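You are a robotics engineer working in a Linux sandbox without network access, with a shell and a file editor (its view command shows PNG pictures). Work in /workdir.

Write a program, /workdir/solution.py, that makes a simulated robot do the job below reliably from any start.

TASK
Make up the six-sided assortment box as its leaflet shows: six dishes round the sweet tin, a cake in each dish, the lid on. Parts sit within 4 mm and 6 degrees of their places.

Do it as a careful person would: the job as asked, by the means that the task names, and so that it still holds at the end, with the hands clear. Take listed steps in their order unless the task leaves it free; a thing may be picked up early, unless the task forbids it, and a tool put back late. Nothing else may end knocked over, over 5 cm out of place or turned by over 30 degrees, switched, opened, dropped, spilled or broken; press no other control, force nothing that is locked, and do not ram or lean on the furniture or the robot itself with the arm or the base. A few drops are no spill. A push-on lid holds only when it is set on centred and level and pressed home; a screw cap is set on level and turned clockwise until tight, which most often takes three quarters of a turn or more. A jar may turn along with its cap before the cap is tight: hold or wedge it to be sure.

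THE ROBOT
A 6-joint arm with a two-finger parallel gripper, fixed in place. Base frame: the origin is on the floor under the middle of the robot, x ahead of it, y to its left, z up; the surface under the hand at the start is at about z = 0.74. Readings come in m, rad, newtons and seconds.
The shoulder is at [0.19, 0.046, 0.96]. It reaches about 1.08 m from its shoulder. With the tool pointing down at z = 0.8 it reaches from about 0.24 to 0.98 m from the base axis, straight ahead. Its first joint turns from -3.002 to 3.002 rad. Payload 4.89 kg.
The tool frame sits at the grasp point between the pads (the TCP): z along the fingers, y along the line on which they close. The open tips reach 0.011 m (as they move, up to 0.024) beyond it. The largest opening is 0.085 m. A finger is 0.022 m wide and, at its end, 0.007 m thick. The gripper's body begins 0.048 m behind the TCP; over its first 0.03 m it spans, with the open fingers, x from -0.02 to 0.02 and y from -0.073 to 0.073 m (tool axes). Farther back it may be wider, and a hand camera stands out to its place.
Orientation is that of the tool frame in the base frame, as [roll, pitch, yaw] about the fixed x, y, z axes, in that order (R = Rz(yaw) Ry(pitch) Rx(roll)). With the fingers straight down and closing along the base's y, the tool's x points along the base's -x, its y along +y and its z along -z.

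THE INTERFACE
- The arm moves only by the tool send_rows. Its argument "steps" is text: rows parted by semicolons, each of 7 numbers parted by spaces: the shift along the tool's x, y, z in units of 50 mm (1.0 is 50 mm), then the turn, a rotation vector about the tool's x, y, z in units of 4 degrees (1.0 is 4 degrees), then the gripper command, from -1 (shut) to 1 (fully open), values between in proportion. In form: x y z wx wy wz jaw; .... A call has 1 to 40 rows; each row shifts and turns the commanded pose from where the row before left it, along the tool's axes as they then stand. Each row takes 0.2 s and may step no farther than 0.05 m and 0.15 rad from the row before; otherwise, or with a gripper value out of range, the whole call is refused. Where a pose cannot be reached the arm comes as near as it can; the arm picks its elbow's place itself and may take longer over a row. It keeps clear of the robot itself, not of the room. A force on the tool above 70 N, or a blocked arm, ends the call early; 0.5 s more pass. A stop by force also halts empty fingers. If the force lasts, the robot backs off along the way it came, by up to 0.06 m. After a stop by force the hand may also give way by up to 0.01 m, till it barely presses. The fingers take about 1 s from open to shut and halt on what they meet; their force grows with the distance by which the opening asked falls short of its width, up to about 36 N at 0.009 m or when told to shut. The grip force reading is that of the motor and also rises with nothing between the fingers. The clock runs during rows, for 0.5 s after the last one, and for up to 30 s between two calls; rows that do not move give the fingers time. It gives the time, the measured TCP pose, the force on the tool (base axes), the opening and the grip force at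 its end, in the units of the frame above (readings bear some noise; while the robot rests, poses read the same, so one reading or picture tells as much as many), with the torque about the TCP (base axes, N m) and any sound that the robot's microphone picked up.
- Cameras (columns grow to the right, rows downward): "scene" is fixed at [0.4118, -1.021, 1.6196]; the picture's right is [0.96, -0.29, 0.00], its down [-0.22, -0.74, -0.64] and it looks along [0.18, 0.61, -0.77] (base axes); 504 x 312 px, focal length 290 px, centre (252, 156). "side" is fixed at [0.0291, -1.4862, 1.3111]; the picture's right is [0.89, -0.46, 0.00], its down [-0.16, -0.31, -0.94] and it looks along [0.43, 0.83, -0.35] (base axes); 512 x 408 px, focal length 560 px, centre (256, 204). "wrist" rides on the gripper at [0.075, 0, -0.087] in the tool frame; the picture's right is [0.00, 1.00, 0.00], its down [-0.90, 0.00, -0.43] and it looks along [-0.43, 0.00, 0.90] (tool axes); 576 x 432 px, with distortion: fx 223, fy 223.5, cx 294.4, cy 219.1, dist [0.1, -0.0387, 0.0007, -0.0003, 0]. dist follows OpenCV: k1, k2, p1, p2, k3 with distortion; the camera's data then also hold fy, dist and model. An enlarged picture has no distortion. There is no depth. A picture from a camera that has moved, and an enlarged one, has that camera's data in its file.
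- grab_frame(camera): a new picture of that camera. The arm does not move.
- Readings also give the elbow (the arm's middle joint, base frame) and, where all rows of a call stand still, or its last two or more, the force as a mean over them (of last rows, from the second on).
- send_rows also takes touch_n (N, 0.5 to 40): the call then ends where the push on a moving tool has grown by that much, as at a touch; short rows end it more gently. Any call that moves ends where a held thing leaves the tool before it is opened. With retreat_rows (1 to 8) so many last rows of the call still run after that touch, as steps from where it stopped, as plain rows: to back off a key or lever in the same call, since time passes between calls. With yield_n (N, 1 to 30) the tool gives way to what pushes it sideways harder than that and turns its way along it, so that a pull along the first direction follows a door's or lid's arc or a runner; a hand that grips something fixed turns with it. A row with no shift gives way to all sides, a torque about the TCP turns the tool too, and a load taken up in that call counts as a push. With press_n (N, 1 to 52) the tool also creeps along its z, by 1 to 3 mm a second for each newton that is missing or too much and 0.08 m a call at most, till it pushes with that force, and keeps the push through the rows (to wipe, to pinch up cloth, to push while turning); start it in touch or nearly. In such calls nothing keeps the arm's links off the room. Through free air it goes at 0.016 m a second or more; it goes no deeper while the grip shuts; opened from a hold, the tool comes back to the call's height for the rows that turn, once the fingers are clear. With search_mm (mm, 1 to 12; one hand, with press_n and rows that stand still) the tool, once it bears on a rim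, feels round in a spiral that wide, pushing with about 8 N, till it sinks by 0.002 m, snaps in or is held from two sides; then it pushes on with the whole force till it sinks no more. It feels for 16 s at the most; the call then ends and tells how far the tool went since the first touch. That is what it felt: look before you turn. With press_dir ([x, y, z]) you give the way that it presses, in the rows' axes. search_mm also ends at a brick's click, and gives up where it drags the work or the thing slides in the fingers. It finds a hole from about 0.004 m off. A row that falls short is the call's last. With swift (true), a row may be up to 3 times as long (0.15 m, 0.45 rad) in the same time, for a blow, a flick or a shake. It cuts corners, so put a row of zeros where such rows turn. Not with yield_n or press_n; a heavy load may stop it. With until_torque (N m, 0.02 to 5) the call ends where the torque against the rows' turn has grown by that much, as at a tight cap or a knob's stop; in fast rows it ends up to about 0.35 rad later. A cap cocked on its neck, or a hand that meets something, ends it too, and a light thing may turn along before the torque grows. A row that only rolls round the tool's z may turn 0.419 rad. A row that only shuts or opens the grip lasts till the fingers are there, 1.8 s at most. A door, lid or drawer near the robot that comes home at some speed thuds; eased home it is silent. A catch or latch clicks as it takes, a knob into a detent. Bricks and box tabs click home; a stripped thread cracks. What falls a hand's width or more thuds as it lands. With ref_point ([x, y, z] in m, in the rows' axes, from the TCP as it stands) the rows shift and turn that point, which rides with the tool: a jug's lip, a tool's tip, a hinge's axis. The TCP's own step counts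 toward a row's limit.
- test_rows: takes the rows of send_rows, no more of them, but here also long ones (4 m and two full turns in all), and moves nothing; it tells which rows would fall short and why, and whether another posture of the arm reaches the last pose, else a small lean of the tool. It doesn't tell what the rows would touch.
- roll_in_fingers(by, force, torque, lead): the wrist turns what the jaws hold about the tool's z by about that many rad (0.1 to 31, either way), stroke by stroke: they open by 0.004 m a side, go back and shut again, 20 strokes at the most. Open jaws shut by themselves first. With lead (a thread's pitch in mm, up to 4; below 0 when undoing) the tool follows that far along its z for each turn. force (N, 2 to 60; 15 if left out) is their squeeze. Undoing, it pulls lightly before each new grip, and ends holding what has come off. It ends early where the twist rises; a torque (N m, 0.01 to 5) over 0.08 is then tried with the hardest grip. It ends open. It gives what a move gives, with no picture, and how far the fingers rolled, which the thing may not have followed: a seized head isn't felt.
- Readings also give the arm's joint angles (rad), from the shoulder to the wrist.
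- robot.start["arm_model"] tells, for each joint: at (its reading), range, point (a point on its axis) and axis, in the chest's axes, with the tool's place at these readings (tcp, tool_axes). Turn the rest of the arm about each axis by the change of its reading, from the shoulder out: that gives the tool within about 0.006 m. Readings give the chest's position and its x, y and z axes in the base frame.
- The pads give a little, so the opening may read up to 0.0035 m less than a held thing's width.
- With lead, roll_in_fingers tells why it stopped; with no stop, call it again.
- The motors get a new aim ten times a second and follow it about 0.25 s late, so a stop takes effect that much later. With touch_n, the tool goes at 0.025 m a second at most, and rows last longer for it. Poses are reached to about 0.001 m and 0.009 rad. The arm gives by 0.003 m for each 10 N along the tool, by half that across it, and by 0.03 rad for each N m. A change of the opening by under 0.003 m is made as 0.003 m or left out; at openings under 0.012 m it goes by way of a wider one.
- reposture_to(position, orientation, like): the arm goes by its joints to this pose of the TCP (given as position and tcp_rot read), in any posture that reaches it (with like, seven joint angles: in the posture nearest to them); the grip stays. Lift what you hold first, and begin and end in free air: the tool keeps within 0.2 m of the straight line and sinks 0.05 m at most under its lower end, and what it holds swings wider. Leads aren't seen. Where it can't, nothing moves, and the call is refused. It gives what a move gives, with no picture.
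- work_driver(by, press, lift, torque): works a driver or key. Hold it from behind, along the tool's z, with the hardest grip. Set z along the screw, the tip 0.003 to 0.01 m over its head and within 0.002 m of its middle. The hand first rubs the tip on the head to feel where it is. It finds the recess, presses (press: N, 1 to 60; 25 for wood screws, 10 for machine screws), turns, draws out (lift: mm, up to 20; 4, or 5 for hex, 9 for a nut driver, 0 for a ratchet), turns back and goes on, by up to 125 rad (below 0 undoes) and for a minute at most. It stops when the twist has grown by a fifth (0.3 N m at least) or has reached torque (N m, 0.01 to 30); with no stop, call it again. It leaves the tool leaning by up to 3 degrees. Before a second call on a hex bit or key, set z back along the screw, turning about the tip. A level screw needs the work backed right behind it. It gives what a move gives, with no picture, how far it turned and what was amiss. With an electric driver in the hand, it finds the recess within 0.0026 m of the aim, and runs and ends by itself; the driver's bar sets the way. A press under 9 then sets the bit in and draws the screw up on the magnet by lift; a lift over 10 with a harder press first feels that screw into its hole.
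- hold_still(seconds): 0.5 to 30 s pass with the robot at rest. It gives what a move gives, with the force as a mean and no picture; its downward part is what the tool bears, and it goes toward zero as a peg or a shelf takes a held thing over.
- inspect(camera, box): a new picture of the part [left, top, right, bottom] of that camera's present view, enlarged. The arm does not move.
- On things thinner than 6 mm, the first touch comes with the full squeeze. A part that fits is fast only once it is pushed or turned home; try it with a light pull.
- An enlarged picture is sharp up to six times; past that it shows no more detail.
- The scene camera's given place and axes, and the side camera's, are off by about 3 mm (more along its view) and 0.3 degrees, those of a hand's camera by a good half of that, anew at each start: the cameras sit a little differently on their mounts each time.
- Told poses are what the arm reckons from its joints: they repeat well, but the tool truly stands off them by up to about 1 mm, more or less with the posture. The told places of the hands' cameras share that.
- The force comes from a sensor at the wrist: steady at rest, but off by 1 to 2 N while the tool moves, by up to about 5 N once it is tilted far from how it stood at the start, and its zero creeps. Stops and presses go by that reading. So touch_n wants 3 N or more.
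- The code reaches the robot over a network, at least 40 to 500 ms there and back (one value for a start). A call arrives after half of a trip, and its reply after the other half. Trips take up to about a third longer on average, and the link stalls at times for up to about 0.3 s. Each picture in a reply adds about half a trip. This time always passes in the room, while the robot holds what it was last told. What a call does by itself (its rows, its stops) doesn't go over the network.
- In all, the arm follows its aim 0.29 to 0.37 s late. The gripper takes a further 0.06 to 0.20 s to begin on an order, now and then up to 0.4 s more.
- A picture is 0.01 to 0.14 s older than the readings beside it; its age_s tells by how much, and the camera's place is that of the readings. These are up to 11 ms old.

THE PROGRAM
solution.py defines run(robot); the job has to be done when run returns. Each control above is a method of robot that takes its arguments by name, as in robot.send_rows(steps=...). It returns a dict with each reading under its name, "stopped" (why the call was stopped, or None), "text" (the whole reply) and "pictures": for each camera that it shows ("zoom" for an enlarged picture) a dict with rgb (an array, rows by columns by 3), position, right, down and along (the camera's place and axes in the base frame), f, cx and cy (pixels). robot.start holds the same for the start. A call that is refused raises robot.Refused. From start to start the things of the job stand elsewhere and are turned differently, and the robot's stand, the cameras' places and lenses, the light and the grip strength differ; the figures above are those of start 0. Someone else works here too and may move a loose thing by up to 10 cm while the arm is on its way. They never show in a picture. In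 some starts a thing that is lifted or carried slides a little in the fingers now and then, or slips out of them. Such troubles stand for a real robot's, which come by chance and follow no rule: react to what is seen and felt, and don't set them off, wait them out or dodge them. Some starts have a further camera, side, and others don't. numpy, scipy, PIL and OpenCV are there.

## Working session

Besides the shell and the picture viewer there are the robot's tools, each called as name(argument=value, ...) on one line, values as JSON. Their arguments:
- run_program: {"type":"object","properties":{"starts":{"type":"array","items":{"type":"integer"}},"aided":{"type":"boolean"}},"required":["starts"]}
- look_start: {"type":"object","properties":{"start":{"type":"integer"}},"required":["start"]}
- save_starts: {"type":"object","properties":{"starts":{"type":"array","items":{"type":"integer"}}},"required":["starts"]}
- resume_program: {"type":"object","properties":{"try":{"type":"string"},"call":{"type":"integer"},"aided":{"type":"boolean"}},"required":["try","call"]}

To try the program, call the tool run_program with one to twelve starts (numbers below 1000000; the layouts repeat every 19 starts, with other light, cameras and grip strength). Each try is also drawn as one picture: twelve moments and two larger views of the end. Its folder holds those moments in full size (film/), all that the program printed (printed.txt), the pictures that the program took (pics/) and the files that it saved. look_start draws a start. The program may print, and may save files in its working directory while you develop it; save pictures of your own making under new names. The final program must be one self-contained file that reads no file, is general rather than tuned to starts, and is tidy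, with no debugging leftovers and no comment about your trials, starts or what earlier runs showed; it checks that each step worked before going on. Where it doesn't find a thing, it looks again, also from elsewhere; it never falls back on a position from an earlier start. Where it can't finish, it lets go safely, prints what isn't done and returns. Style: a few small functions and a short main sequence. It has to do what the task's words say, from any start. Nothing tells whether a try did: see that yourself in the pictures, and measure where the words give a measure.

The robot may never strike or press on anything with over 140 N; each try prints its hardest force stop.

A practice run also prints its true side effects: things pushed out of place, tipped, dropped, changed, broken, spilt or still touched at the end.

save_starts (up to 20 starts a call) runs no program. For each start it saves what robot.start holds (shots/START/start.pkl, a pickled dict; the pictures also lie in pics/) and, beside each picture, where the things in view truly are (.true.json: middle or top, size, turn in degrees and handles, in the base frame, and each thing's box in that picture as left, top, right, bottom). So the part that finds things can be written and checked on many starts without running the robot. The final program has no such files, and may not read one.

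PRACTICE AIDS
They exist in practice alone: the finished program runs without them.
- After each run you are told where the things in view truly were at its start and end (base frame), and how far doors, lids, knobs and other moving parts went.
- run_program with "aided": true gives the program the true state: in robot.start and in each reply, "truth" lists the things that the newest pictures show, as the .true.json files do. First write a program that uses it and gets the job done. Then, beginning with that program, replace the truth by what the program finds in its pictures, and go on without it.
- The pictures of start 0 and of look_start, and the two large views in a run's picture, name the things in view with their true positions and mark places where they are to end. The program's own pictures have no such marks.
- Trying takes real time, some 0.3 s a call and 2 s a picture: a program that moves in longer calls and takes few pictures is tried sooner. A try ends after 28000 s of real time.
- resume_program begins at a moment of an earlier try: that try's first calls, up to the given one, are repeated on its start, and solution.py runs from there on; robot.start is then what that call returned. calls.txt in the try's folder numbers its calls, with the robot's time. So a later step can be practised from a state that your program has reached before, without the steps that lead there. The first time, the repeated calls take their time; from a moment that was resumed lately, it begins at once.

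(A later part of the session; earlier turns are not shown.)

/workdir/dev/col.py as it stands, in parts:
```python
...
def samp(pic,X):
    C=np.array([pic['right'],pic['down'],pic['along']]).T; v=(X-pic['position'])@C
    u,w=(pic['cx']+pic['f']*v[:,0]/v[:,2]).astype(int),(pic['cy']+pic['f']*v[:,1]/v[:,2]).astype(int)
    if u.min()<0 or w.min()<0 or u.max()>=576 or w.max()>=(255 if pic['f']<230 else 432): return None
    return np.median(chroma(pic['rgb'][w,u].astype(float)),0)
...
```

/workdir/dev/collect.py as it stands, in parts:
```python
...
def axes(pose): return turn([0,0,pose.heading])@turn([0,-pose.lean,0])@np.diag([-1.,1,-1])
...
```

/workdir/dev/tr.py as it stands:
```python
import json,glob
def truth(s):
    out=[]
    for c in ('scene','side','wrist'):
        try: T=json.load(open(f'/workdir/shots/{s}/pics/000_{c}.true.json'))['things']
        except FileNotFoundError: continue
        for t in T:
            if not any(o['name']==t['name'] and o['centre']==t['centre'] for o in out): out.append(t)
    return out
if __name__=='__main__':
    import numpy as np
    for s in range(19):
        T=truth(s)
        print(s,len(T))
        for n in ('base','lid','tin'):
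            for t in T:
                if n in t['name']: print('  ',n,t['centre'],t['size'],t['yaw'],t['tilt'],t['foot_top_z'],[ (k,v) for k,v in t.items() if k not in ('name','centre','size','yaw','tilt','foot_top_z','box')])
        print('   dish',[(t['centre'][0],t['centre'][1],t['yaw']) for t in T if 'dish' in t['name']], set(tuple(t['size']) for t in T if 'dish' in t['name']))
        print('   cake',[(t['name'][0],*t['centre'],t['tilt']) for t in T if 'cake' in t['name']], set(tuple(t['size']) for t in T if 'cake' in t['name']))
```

```bash
mkdir -p /workdir/src; cd /workdir; cat > src/a_shapes.py <<'E'
"""Makes up the six-sided assortment box: dishes, tin, cakes and lid, in the leaflet's order.

Everything is found with the wrist camera: roughly by colour and outline in top-down maps, then
exactly by fitting each part's edges. Lengths are in metres, angles in radians, base frame.
"""
import math
from collections import namedtuple

import cv2
import numpy as np
from scipy.ndimage import gaussian_filter1d
from scipy.optimize import least_squares
from scipy.spatial.transform import Rotation

TABLE = 0.74
UP = np.array([0.0, 0.0, 1.0])
SIXTH = math.pi / 3


class Trouble(Exception):
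    """A step did not work out; the text says how."""


# ---------------------------------------------------------------- geometry

def turn(vector):
    return Rotation.from_rotvec(vector).as_matrix()


def wrap(angle, period=2 * math.pi):
    return (angle + period / 2) % period - period / 2


def bearing(angle):
    return np.stack([np.cos(angle), np.sin(angle), np.zeros_like(angle)], -1)


def apart(a, b):
    return math.hypot(a[0] - b[0], a[1] - b[1])


def regular(sides, apothem):
    """Corners of a regular polygon that has a side facing +x."""
    return bearing((np.arange(sides) - 0.5) * 2 * math.pi / sides) * apothem / math.cos(math.pi / sides)


def side_normals(corners):
    sides = np.roll(corners, -1, 0) - corners
    return np.cross(sides, UP) / np.linalg.norm(sides, axis=1)[:, None]


def outside(corners, points):
    """How far the points lie outside a convex polygon, seen from above (below 0: inside)."""
    normals = side_normals(corners)
    return (points @ normals.T - (normals * corners).sum(1)).max(-1)


# ---------------------------------------------------------------- the parts

# Short pieces of edge. Each has several possible places (point), one for every step of the part's
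# profile; the one that lies farthest out for the camera is the one that shows.
Edges = namedtuple('Edges', 'point outward stretch')
Shape = namedtuple('Shape', 'outline face top period edges channel tones')


def edge_pieces(corners, profile, length, inner=False):
    """Pieces along a polygon; profile lists (inset, height)."""
    pieces = []
    for a, b, normal in zip(corners, np.roll(corners, -1, 0), side_normals(corners)):
        side = np.linalg.norm(b - a)
        used = side - 0.016 if side > 0.02 else side
        count = max(1, round(used / length))
        for offset in (np.arange(count) + 0.5 - count / 2) * used / count:
            middle = (a + b) / 2 + (b - a) / side * offset
            pieces.append(([middle - normal * inset + UP * z for inset, z in profile],
                           -normal if inner else normal, (b - a) / side * used / count))
    return pieces


def make_shape(outline, face, top, period, pieces, channel, tones):
    edges = Edges(*(np.array(column) for column in zip(*pieces)))
    return Shape(outline, face, top, period, edges, np.float32(channel), tones)


def round_shape(radius, face, top, profile, channel, tones, period=0.0):
    outline = regular(24, radius)
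    return make_shape(outline, face, top, period, edge_pieces(outline, profile, 1), channel, tones)


WEDGE = np.array([[0.0382, -0.0616, 0], [0.0382, 0.0616, 0], [-0.0382, 0.0175, 0], [-0.0382, -0.0175, 0]])
WALL = 0.003
CAKES = ('lotus', 'mung', 'taro')       # anticlockwise, from the side that faces the leaflet
SHAPES = {
    'base': make_shape(regular(6, 0.118), 0.018, 0.025, SIXTH,
                       edge_pieces(regular(6, 0.118), [(0, 0), (0, 0.012), (0.006, 0.021), (0.0075, 0.025)], 0.01),
                       (1, -1, 0), ('red',)),
    'dish': make_shape(WEDGE, 0.019, 0.019, 2 * math.pi,
                       edge_pieces(WEDGE, [(0, 0.019)], 0.006) + edge_pieces(WEDGE, [(WALL, 0.019)], 0.006, True),
                       (0.3, 0.4, 0.3), ('pale', 'carton')),
    'lid': make_shape(regular(6, 0.1157), 0.050, 0.076, SIXTH,
                      edge_pieces(regular(6, 0.1157), [(0, 0.050)], 0.015), (5, -4, 0), ()),
    'knob': round_shape(0.013, 0.074, 0.076, [(0.0025, 0.052), (0, 0.062), (0, 0.074)], (0, 1, -1), ('gold',)),
    'tin': round_shape(0.029, 0.044, 0.044, [(0.001, 0.001), (0, 0.034), (0, 0.043)], (0, 1, -1),
                       ('gold', 'veiled gold')),
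    **{kind: round_shape(0.0215, 0.029, 0.030, [(0.001, 0), (0, 0.010), (0, 0.028)],
                         (0, -1, 1) if kind == 'taro' else (0, 1, -1), (kind,), SIXTH) for kind in CAKES},
}


class Thing(namedtuple('Thing', 'kind p R')):
    """A part with the place of the middle of its foot and its axes."""

    @classmethod
    def upright(cls, kind, p, yaw=0.0):
        return cls(kind, np.array(p, float), turn(UP * yaw))

    shape = property(lambda self: SHAPES[self.kind])
    yaw = property(lambda self: math.atan2(self.R[1, 0] - self.R[0, 1], self.R[0, 0] + self.R[1, 1]))
    tilt = property(lambda self: math.acos(min(1.0, self.R[2, 2])))
    outline = property(lambda self: self.place(self.shape.outline) * [1, 1, 0])
    top = property(lambda self: self.place(self.shape.outline + UP * self.shape.top)[:, 2].max())

    def place(self, points):
        return self.p + np.asarray(points) @ self.R.T

    def nudged(self, change):
        """The part shifted and turned in its own axes."""
        return Thing(self.kind, self.place(change[:3]), self.R @ turn(change[3:6]))

    def carried(self, p, R):
        """The part after the frame that it is given in has been put at p with the axes R."""
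        return Thing(self.kind, p + R @ self.p, R @ self.R)

    def seen_from(self, p, R):
        return self.carried(-R.T @ p, R.T)
E
cat > src/b_vision.py <<'E'


# ---------------------------------------------------------------- pictures

# Colours as (log red/green, log blue/green), counted from the table's own colour.
TONES = {'table': (0.0, 0.0), 'pale': (0.24, 0.02), 'grey': (0.19, 0.17), 'carton': (0.34, -0.16),
         'red': (1.1, 0.08), 'lotus': (0.53, -0.56), 'mung': (0.06, -0.38), 'taro': (0.42, 0.42),
         'gold': (0.38, -0.92), 'veiled gold': (0.34, -0.42)}


def chroma(rgb):
    light = np.log(cv2.GaussianBlur(rgb.astype(np.float32), (0, 0), 0.8) + 12)
    return light[..., [0, 2]] - light[..., [1]]


def table_tone(pictures):
    """The colour of the green table top in this light."""
    tones = np.concatenate([chroma(picture['rgb']).reshape(-1, 2) for picture in pictures])
    return np.median(tones[(tones[:, 0] < -0.1) & (abs(tones[:, 1] + 0.15) < 0.17)], 0)


class View:
    """An undistorted picture. mount is the camera's offset and turn from its told place."""

    def __init__(self, picture, tone, mount):
        self.rgb = picture['rgb'].astype(np.float32)
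        self.told = np.array(picture['position'])
        self.told_axes = Rotation.from_matrix(np.array([picture[k] for k in ('right', 'down', 'along')]).T).as_matrix()
        self.f, self.middle = picture['f'], np.array([picture['cx'], picture['cy']]) - 0.5
        self.remount(mount)
        offsets = (chroma(picture['rgb']) - tone)[..., None, :] - np.float32(list(TONES.values()))
        self.tone = (offsets ** 2).sum(-1).argmin(-1)
        self.clear = self.clear_of_hand()

    def remount(self, mount):
        self.eye, self.axes = self.told + self.told_axes @ mount[:3], self.told_axes @ turn(mount[3:])

    def clear_of_hand(self):
        """1 where neither the black gripper nor a blank margin fills the picture."""
        rows = (np.arange(len(self.rgb))[:, None] - self.middle[1]) / self.f
        dark = (cv2.blur(self.rgb, (3, 3)).max(2) < 52) & (rows > 0.06)
        dark = cv2.morphologyEx(dark.astype(np.uint8), cv2.MORPH_OPEN, np.ones((5, 5), np.uint8))
        dark = cv2.dilate(dark, np.ones((2 * round(0.035 * self.f) + 1,) * 2, np.uint8))
        return np.float32((dark == 0) & self.rgb.any(2))

    def pixels(self, points):
        local = (points - self.eye) @ self.axes
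        return self.middle + self.f * local[..., :2] / np.maximum(local[..., 2:], 1e-3)

    def mask(self, tones):
        return np.float32(np.isin(self.tone, [list(TONES).index(tone) for tone in tones]))


def sample(image, pixels):
    flat = np.float32(np.clip(pixels, -9, 9999)).reshape(len(pixels), -1, 2)
    return cv2.remap(image, flat, None, cv2.INTER_LINEAR).reshape(pixels.shape[:-1])


def level_grid(middle, span, cell, z):
    """Points of a square map at the height z; rows run along y, columns along x."""
    steps = np.arange(-round(span / cell), round(span / cell) + 1) * cell
    x, y = np.meshgrid(middle[0] + steps, middle[1] + steps)
    return np.stack([x, y, np.full_like(x, z)], -1)


def tone_maps(views, tones, grid):
    """For each view: where the grid shows one of the tones, and where it shows at all."""
    pixels = [view.pixels(grid) for view in views]
    seen = np.array([sample(view.clear, at) > 0.9 for view, at in zip(views, pixels)], np.float32)
    return np.array([sample(view.mask(tones), at) for view, at in zip(views, pixels)]) * seen, seen


def spot(views, kind, middle, span, cell, hidden=(), foot=TABLE, least=0.55):
    """Rough places of the parts of one kind, best first. The polygons in hidden count as unseen."""
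    shape = SHAPES[kind]
    grid = level_grid(middle, span, cell, foot + shape.face)
    hits, seen = tone_maps(views, shape.tones, grid)
    share, seen = hits.sum(0) / np.maximum(seen.sum(0), 1), seen.max(0)
    for polygon in hidden:
        seen[outside(polygon, grid) < 0.002] = 0
    size = np.linalg.norm(shape.outline, axis=1).max()
    patch = level_grid((0, 0), size + 0.012, cell, 0)
    yaws = np.arange(0, shape.period, math.radians(6)) if len(shape.outline) <= 6 else [0.0]

    def mean_in(region):
        kernel = np.float32(region) / region.sum()
        total, cover = (cv2.filter2D(m, -1, kernel, borderType=cv2.BORDER_CONSTANT) for m in (share * seen, seen))
        return total / np.maximum(cover, 0.4)

    best, best_yaw = np.full(share.shape, -1.0), np.zeros(share.shape)
    for yaw in yaws:
        depth = outside(shape.outline @ turn(UP * yaw).T, patch)
        score = mean_in(depth < 0) - mean_in((depth > 0) & (depth < 0.008))
        best_yaw[score > best], best = yaw, np.maximum(best, score)
    found = []
    while best.max() > least:
        at = np.unravel_index(best.argmax(), best.shape)
        found.append(Thing.upright(kind, [*grid[at][:2], foot], best_yaw[at]))
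        best[np.linalg.norm(grid - grid[at], axis=-1) < 0.9 * size] = -1
    return found


def tall_things(views, parts):
    """Outline and top of the cartons and the leaflet: whatever is wide, not table and not a part."""
    cell = 0.005
    grid = level_grid((0.4, 0), 1.1, cell, TABLE + 0.004)
    table, seen = tone_maps(views, ('table',), grid)
    covered = (table.max(0) < 0.5) & (seen.max(0) > 0)
    for part in parts:
        covered &= outside(part.outline, grid) > (0.004 if part.kind != 'lid' else -1)
    wide = cv2.morphologyEx(np.uint8(covered), cv2.MORPH_OPEN, cv2.getStructuringElement(cv2.MORPH_ELLIPSE, (15, 15)))
    wide = (cv2.dilate(wide, np.ones((5, 5), np.uint8)) > 0) & covered
    found = []
    for tone, height in (('carton', 0.095), ('pale', 0.27)):
        hits = tone_maps(views, (tone,), grid)[0].sum(0) / np.maximum(seen.sum(0), 1)
        core = cv2.morphologyEx(np.uint8(wide & (cv2.blur(hits, (7, 7)) > 0.4)), cv2.MORPH_OPEN, np.ones((7, 7), np.uint8))
        count, labels = cv2.connectedComponents(np.uint8((cv2.dilate(core, np.ones((15, 15), np.uint8)) > 0) & wide))
        for label in range(1, count):
            if (core[labels == label]).sum() * cell ** 2 > 0.008:
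                hull = cv2.approxPolyDP(cv2.convexHull(np.float32(grid[labels == label][:, :2])), 0.004, True)[:, 0]
                found.append((np.c_[hull, np.zeros(len(hull))], TABLE + height))
    return found


# ---------------------------------------------------------------- edge fitting

Trace = namedtuple('Trace', 'point pixel across scale shown')


def trace(view, thing, reach):
    """Looks across each piece of the part's edges, this far to both sides, for the edge in the picture."""
    edges = thing.shape.edges
    rays = edges.point - thing.R.T @ (view.eye - thing.p)
    slant = (rays * edges.outward[:, None]).sum(-1) / np.maximum(-rays[..., 2], 1e-3)
    point = edges.point[np.arange(len(rays)), slant.argmax(1)]
    at = view.pixels(thing.place(point))
    along = view.pixels(thing.place(point + edges.stretch / 2)) - view.pixels(thing.place(point - edges.stretch / 2))
    out = (view.pixels(thing.place(point + edges.outward * 1e-3)) - at) * 1e3
    across = along[:, ::-1] * [1, -1] / np.linalg.norm(along, axis=1)[:, None]
    across *= np.sign((across * out).sum(1))[:, None]
    scale = (across * out).sum(1)                                   # pixels to a metre
    limit = np.maximum(reach * scale, 1.5)[:, None]
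    steps = np.arange(-4 * round(limit.max().clip(2, 60) + 2), 4 * round(limit.max().clip(2, 60) + 2) + 1) / 4
    pixels = (at[:, None, None] + across[:, None, None] * steps[:, None, None]
              + along[:, None, None] * np.linspace(-0.45, 0.45, 11)[:, None])
    near = abs(steps) <= limit
    shown = ((sample(view.clear, pixels).min(2) > 0.9) | (abs(steps) > limit + 2)).all(1)
    fall = -4 * gaussian_filter1d(sample(view.rgb @ thing.shape.channel, pixels).mean(2), 3.5, axis=1, order=1)
    peaks = near & (fall >= np.roll(fall, 1, 1)) & (fall > np.roll(fall, -1, 1)) & (fall > 2.5)
    best = (peaks * np.sqrt(abs(fall)) * (1 - 0.3 * (steps / limit) ** 2)).argmax(1)
    good = shown & peaks.any(1)
    return Trace(point[good], (at + across * steps[best][:, None])[good], across[good], scale[good], shown.sum())


def misfit(view, thing, found):
    """Distances in millimetres from the traced edges to the part's."""
    return 1e3 * ((view.pixels(thing.place(found.point)) - found.pixel) * found.across).sum(1) / found.scale


def fit(view, guess, spread, reaches=(0.004, 0.002, 0.001), snug=0.7):
    """Moves the part onto its edges in the picture; spread says how sure each of the six figures of
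    the guess is. Returns the part and the share of its visible edges that lie within snug mm."""
    change = np.zeros(6)
    for reach in reaches:
        found = trace(view, guess.nudged(change * spread), reach)
        for _ in range(6):
            errors = misfit(view, guess.nudged(change * spread), found)
            slopes = np.array([misfit(view, guess.nudged((change + step) * spread), found) - errors
                               for step in np.eye(6) * 0.01]).T * 100
            weighted = slopes.T * 2 / (1 + (errors / (250 * reach)) ** 2)
            change -= np.linalg.solve(weighted @ slopes + np.eye(6), weighted @ errors + change)
    thing = guess.nudged(change * spread)
    fitting = (abs(misfit(view, thing, found)) < snug).sum()
    return thing, fitting / max(found.shown, 0.3 * len(thing.shape.edges.point))


def fit_mount(views, base):
    """How the camera sits on the hand, from views of the base with the hand turned several ways.
    Returns that, the base, and the typical misfit in millimetres."""
    spread = np.array([2, 2, 4, 3, 3, 3, 20, 20, 0.01, 0.01, 0.01, 100]) * 1e-3

    def settle(change):
        for view in views:
            view.remount((change * spread)[:6])
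        return base.nudged((change * spread)[6:])

    def errors(change):
        thing = settle(change)
        return np.concatenate([misfit(view, thing, found) for view, found in zip(views, traces)] + [0.3 * change])

    change = np.zeros(12)
    for reach in (0.009, 0.004, 0.002, 0.001):
        thing = settle(change)
        traces = [trace(view, thing, reach) for view in views]
        change = least_squares(errors, change, loss='soft_l1', f_scale=200 * reach).x
    thing = settle(change)
    worst = max(np.median(abs(misfit(view, thing, found))) if len(found.point) > max(8, found.shown / 2) else 9
                for view, found in zip(views, traces))
    return (change * spread)[:6], thing, worst


def pattern_yaw(view, cake):
    """The way in which one of the six dots on a cake's top points."""
    light = cv2.GaussianBlur(view.rgb.mean(2), (0, 0), 0.8)
    relief = np.hypot(cv2.Sobel(light, -1, 1, 0), cv2.Sobel(light, -1, 0, 1))
    ring = bearing(np.arange(16) * math.pi / 8)
    yaws = np.radians(np.arange(60))
    dots = (0.0124 * bearing(yaws[:, None] + np.arange(6) * SIXTH))[:, :, None] + 0.004 * ring
    middles = level_grid(cake.place(UP * 0.030), 0.003, 0.0005, cake.p[2] + 0.030).reshape(-1, 1, 1, 1, 3)
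    score = np.sqrt(sample(relief, view.pixels(middles + dots))).mean((2, 3))
    return yaws[score.max(0).argmax()]


def lid_yaw(view, knob):
    """The turn at which the clear lid's faint edges show best round its knob."""
    yaws = np.radians(np.arange(0, 60, 2))
    fitting = []
    for yaw in yaws:
        found = trace(view, Thing.upright('lid', knob.p, yaw), 0.0015)
        fitting.append(len(found.point) / max(found.shown, 12))
    return yaws[np.argmax(fitting)]
E
cat > dev/tv.py <<'E'
import sys,glob,pickle,time
sys.path.insert(0,'dev')
exec(open('src/a_shapes.py').read()+open('src/b_vision.py').read())
from tr import truth
np.set_printoptions(precision=1,suppress=True,linewidth=200)
KN={'base':'base','dish':'dish','tin':'tin','knob':'lid','lotus':'lotus','mung':'mung','taro':'taro'}
maps=[]
for f in sorted(glob.glob('runs/00[67]*/log.pkl')):
    L=pickle.load(open(f,'rb')); s=int(f.split('start')[1].split('/')[0]); T=truth(s)
    t0=time.time()
    tone=table_tone([e['pic'] for e in L[:5]]); V=[View(e['pic'],tone,np.zeros(6)) for e in L[:5]]
    parts=[]; msg=''
    for k,n in KN.items():
        F=spot(V,k,(0.55,0),0.95,0.004 if k in('base','dish') else 0.003); tt=[t for t in T if n in t['name']]
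        e=[min(apart(x.p,t['centre']) for t in tt)*1e3 for x in F]
        msg+=f' {k} {len(F)}/{len(tt)} {np.round(e).astype(int).tolist()}'
        parts+=[x for x,d in zip(F,e) if d<15]
    tall=tall_things(V,parts)
    print(s,msg,round(time.time()-t0,1))
    g=level_grid((0.55,0),0.95,0.005,TABLE); im=np.zeros(g.shape); w=np.zeros(g.shape[:2])
    for v in V:
        px=np.float32(np.clip(v.pixels(g),-9,9999)); c=sample(v.clear,px); im+=cv2.remap(v.rgb,px,None,1)*c[...,None]; w+=c
    im=np.uint8(im/np.maximum(w,1e-3)[...,None]); P=lambda o:np.int32((o[:,:2]-g[0,0,:2])/0.005)
    for x in parts: cv2.polylines(im,[P(x.outline)],True,(0,0,255))
    for o,h in tall: cv2.polylines(im,[P(o)],True,(255,255,0) if h<0.9 else (255,0,255))
    maps.append(im[::-1,80:350])
maps.append(maps[0]*0)
cv2.imwrite('dev/z.png',np.vstack([np.hstack(maps[:6]),np.hstack(maps[6:12])])[...,::-1])
E
python3 dev/tv.py
```

```text
0  base 1/1 [1] dish 10/6 [602, 1, 1, 2, 2, 4, 3, 622, 215, 570] tin 1/1 [486] knob 1/1 [2] lotus 2/2 [3, 4] mung 2/2 [3, 2] taro 2/2 [3, 1] 4.2
1  base 1/1 [1] dish 9/6 [2, 2, 1, 4, 2, 14, 635, 519, 274] tin 2/1 [3, 423] knob 1/1 [1] lotus 2/2 [1, 2] mung 2/2 [1, 1] taro 2/2 [1, 2] 4.2
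10  base 1/1 [3] dish 10/6 [2, 4, 13, 4, 7, 486, 13, 624, 464, 262] tin 1/1 [3] knob 1/1 [504] lotus 2/2 [5, 9] mung 2/2 [2, 2] taro 2/2 [5, 5] 4.2
11  base 1/1 [1] dish 12/6 [918, 3, 643, 4, 3, 3, 2, 1, 492, 782, 762, 621] tin 1/1 [3] knob 0/1 [] lotus 2/2 [5, 4] mung 2/2 [2, 4] taro 2/2 [1, 3] 4.1
13  base 1/1 [3] dish 6/6 [2, 3, 3, 3, 3, 1] tin 1/1 [2] knob 0/1 [] lotus 2/2 [7, 8] mung 2/2 [2, 6] taro 2/2 [4, 10] 4.1
16  base 1/1 [3] dish 10/6 [345, 623, 4, 2, 13, 4, 13, 13, 618, 609] tin 2/1 [4, 520] knob 1/1 [4] lotus 2/2 [2, 6] mung 2/2 [3, 5] taro 2/2 [3, 5] 4.1
18  base 1/1 [2] dish 12/6 [616, 3, 5, 4, 2, 4, 4, 793, 717, 312, 240, 571] tin 1/1 [488] knob 1/1 [2] lotus 2/2 [2, 2] mung 2/2 [1, 3] taro 2/2 [5, 4] 4.1
3  base 1/1 [1] dish 9/6 [9, 519, 9, 11, 5, 374, 12, 249, 201] tin 1/1 [2] knob 0/1 [] lotus 2/2 [4, 4] mung 2/2 [1, 1] taro 2/2 [2, 4] 4.2
6  base 1/1 [2] dish 8/6 [629, 2, 2, 2, 1, 9, 2, 624] tin 2/1 [2, 593] knob 0/1 [] lotus 2/2 [3, 2] mung 2/2 [1, 2] taro 2/2 [1, 4] 4.3
7  base 1/1 [1] dish 14/6 [1, 521, 3, 2, 483, 1, 915, 627, 2, 449, 1, 238, 554, 421] tin 1/1 [6] knob 1/1 [4] lotus 3/2 [1, 1, 777] mung 2/2 [1, 4] taro 2/2 [3, 2] 4.3
8  base 1/1 [2] dish 9/6 [1, 2, 4, 4, 4, 8, 148, 502, 542] tin 2/1 [0, 509] knob 1/1 [2] lotus 2/2 [1, 4] mung 2/2 [3, 4] taro 2/2 [2, 4] 4.3
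```

View /workdir/dev/z.png

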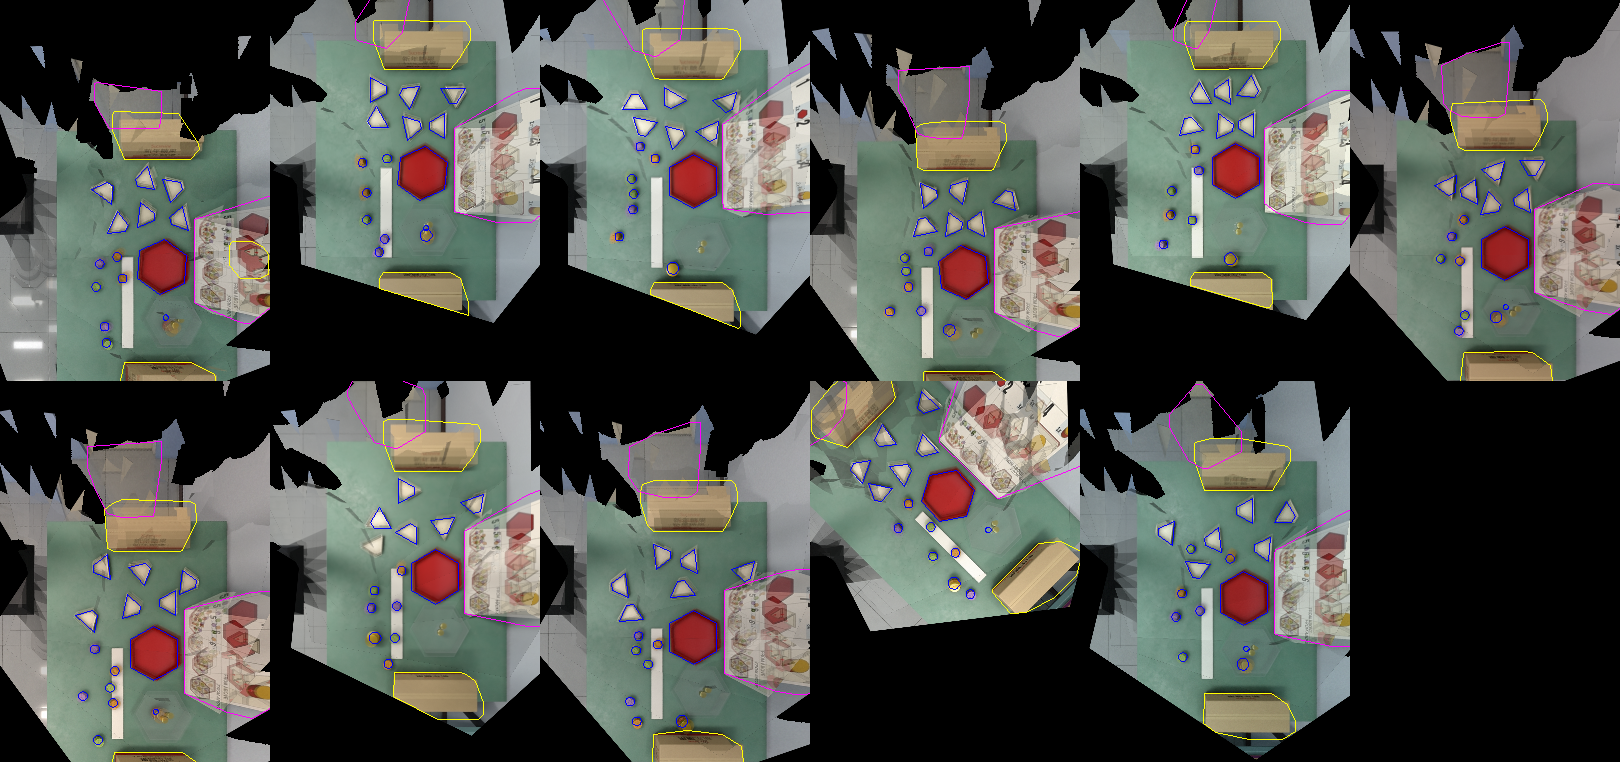

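```bash
cd /workdir && ls && cat src/a_shapes.py
```

```text
dev
pics
runs
shots
solution.py
src
start0
"""Makes up the six-sided assortment box: dishes, tin, cakes and lid, in the leaflet's order.

Everything is found with the wrist camera: roughly by colour and outline in top-down maps, then
exactly by fitting each part's edges. Lengths are in metres, angles in radians, base frame.
"""
import math
from collections import namedtuple

import cv2
import numpy as np
from scipy.ndimage import gaussian_filter1d
from scipy.optimize import least_squares
from scipy.spatial.transform import Rotation

TABLE = 0.74
UP = np.array([0.0, 0.0, 1.0])
SIXTH = math.pi / 3


class Trouble(Exception):
    """A step did not work out; the text says how."""


# ---------------------------------------------------------------- geometry

def turn(vector):
    return Rotation.from_rotvec(vector).as_matrix()


def wrap(angle, period=2 * math.pi):
    return (angle + period / 2) % period - period / 2


def bearing(angle):
    return np.stack([np.cos(angle), np.sin(angle), np.zeros_like(angle)], -1)


def apart(a, b):
    return math.hypot(a[0] - b[0], a[1] - b[1])


def regular(sides, apothem):
    """Corners of a regular polygon that has a side facing +x."""
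    return bearing((np.arange(sides) - 0.5) * 2 * math.pi / sides) * apothem / math.cos(math.pi / sides)


def side_normals(corners):
    sides = np.roll(corners, -1, 0) - corners
    return np.cross(sides, UP) / np.linalg.norm(sides, axis=1)[:, None]


def outside(corners, points):
    """How far the points lie outside a convex polygon, seen from above (below 0: inside)."""
    normals = side_normals(corners)
    return (points @ normals.T - (normals * corners).sum(1)).max(-1)


# ---------------------------------------------------------------- the parts

# Short pieces of edge. Each has several possible places (point), one for every step of the part's
# profile; the one that lies farthest out for the camera is the one that shows.
Edges = namedtuple('Edges', 'point outward stretch')
Shape = namedtuple('Shape', 'outline face top period edges channel tones')


def edge_pieces(corners, profile, length, inner=False):
    """Pieces along a polygon; profile lists (inset, height)."""
    pieces = []
    for a, b, normal in zip(corners, np.roll(corners, -1, 0), side_normals(corners)):
        side = np.linalg.norm(b - a)
        used = side - 0.016 if side > 0.02 else side
        count = max(1, round(used / length))
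        for offset in (np.arange(count) + 0.5 - count / 2) * used / count:
            middle = (a + b) / 2 + (b - a) / side * offset
            pieces.append(([middle - normal * inset + UP * z for inset, z in profile],
                           -normal if inner else normal, (b - a) / side * used / count))
    return pieces


def make_shape(outline, face, top, period, pieces, channel, tones):
    edges = Edges(*(np.array(column) for column in zip(*pieces)))
    return Shape(outline, face, top, period, edges, np.float32(channel), tones)


def round_shape(radius, face, top, profile, channel, tones, period=0.0):
    outline = regular(24, radius)
    return make_shape(outline, face, top, period, edge_pieces(outline, profile, 1), channel, tones)


WEDGE = np.array([[0.0382, -0.0616, 0], [0.0382, 0.0616, 0], [-0.0382, 0.0175, 0], [-0.0382, -0.0175, 0]])
WALL = 0.003
CAKES = ('lotus', 'mung', 'taro')       # anticlockwise, from the side that faces the leaflet
SHAPES = {
    'base': make_shape(regular(6, 0.118), 0.018, 0.025, SIXTH,
                       edge_pieces(regular(6, 0.118), [(0, 0), (0, 0.012), (0.006, 0.021), (0.0075, 0.025)], 0.01),
                       (1, -1, 0), ('red',)),
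    'dish': make_shape(WEDGE, 0.019, 0.019, 2 * math.pi,
                       edge_pieces(WEDGE, [(0, 0.019)], 0.006) + edge_pieces(WEDGE, [(WALL, 0.019)], 0.006, True),
                       (0.3, 0.4, 0.3), ('pale', 'carton')),
    'lid': make_shape(regular(6, 0.1157), 0.050, 0.076, SIXTH,
                      edge_pieces(regular(6, 0.1157), [(0, 0.050)], 0.015), (5, -4, 0), ()),
    'knob': round_shape(0.013, 0.074, 0.076, [(0.0025, 0.052), (0, 0.062), (0, 0.074)], (0, 1, -1), ('gold',)),
    'tin': round_shape(0.029, 0.044, 0.044, [(0.001, 0.001), (0, 0.034), (0, 0.043)], (0, 1, -1),
                       ('gold', 'veiled gold')),
    **{kind: round_shape(0.0215, 0.029, 0.030, [(0.001, 0), (0, 0.010), (0, 0.028)],
                         (0, -1, 1) if kind == 'taro' else (0, 1, -1), (kind,), SIXTH) for kind in CAKES},
}


class Thing(namedtuple('Thing', 'kind p R')):
    """A part with the place of the middle of its foot and its axes."""

    @classmethod
    def upright(cls, kind, p, yaw=0.0):
        return cls(kind, np.array(p, float), turn(UP * yaw))

    shape = property(lambda self: SHAPES[self.kind])
    yaw = property(lambda self: math.atan2(self.R[1, 0] - self.R[0, 1], self.R[0, 0] + self.R[1, 1]))
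    tilt = property(lambda self: math.acos(min(1.0, self.R[2, 2])))
    outline = property(lambda self: self.place(self.shape.outline) * [1, 1, 0])
    top = property(lambda self: self.place(self.shape.outline + UP * self.shape.top)[:, 2].max())

    def place(self, points):
        return self.p + np.asarray(points) @ self.R.T

    def nudged(self, change):
        """The part shifted and turned in its own axes."""
        return Thing(self.kind, self.place(change[:3]), self.R @ turn(change[3:6]))

    def carried(self, p, R):
        """The part after the frame that it is given in has been put at p with the axes R."""
        return Thing(self.kind, p + R @ self.p, R @ self.R)

    def seen_from(self, p, R):
        return self.carried(-R.T @ p, R.T)
```

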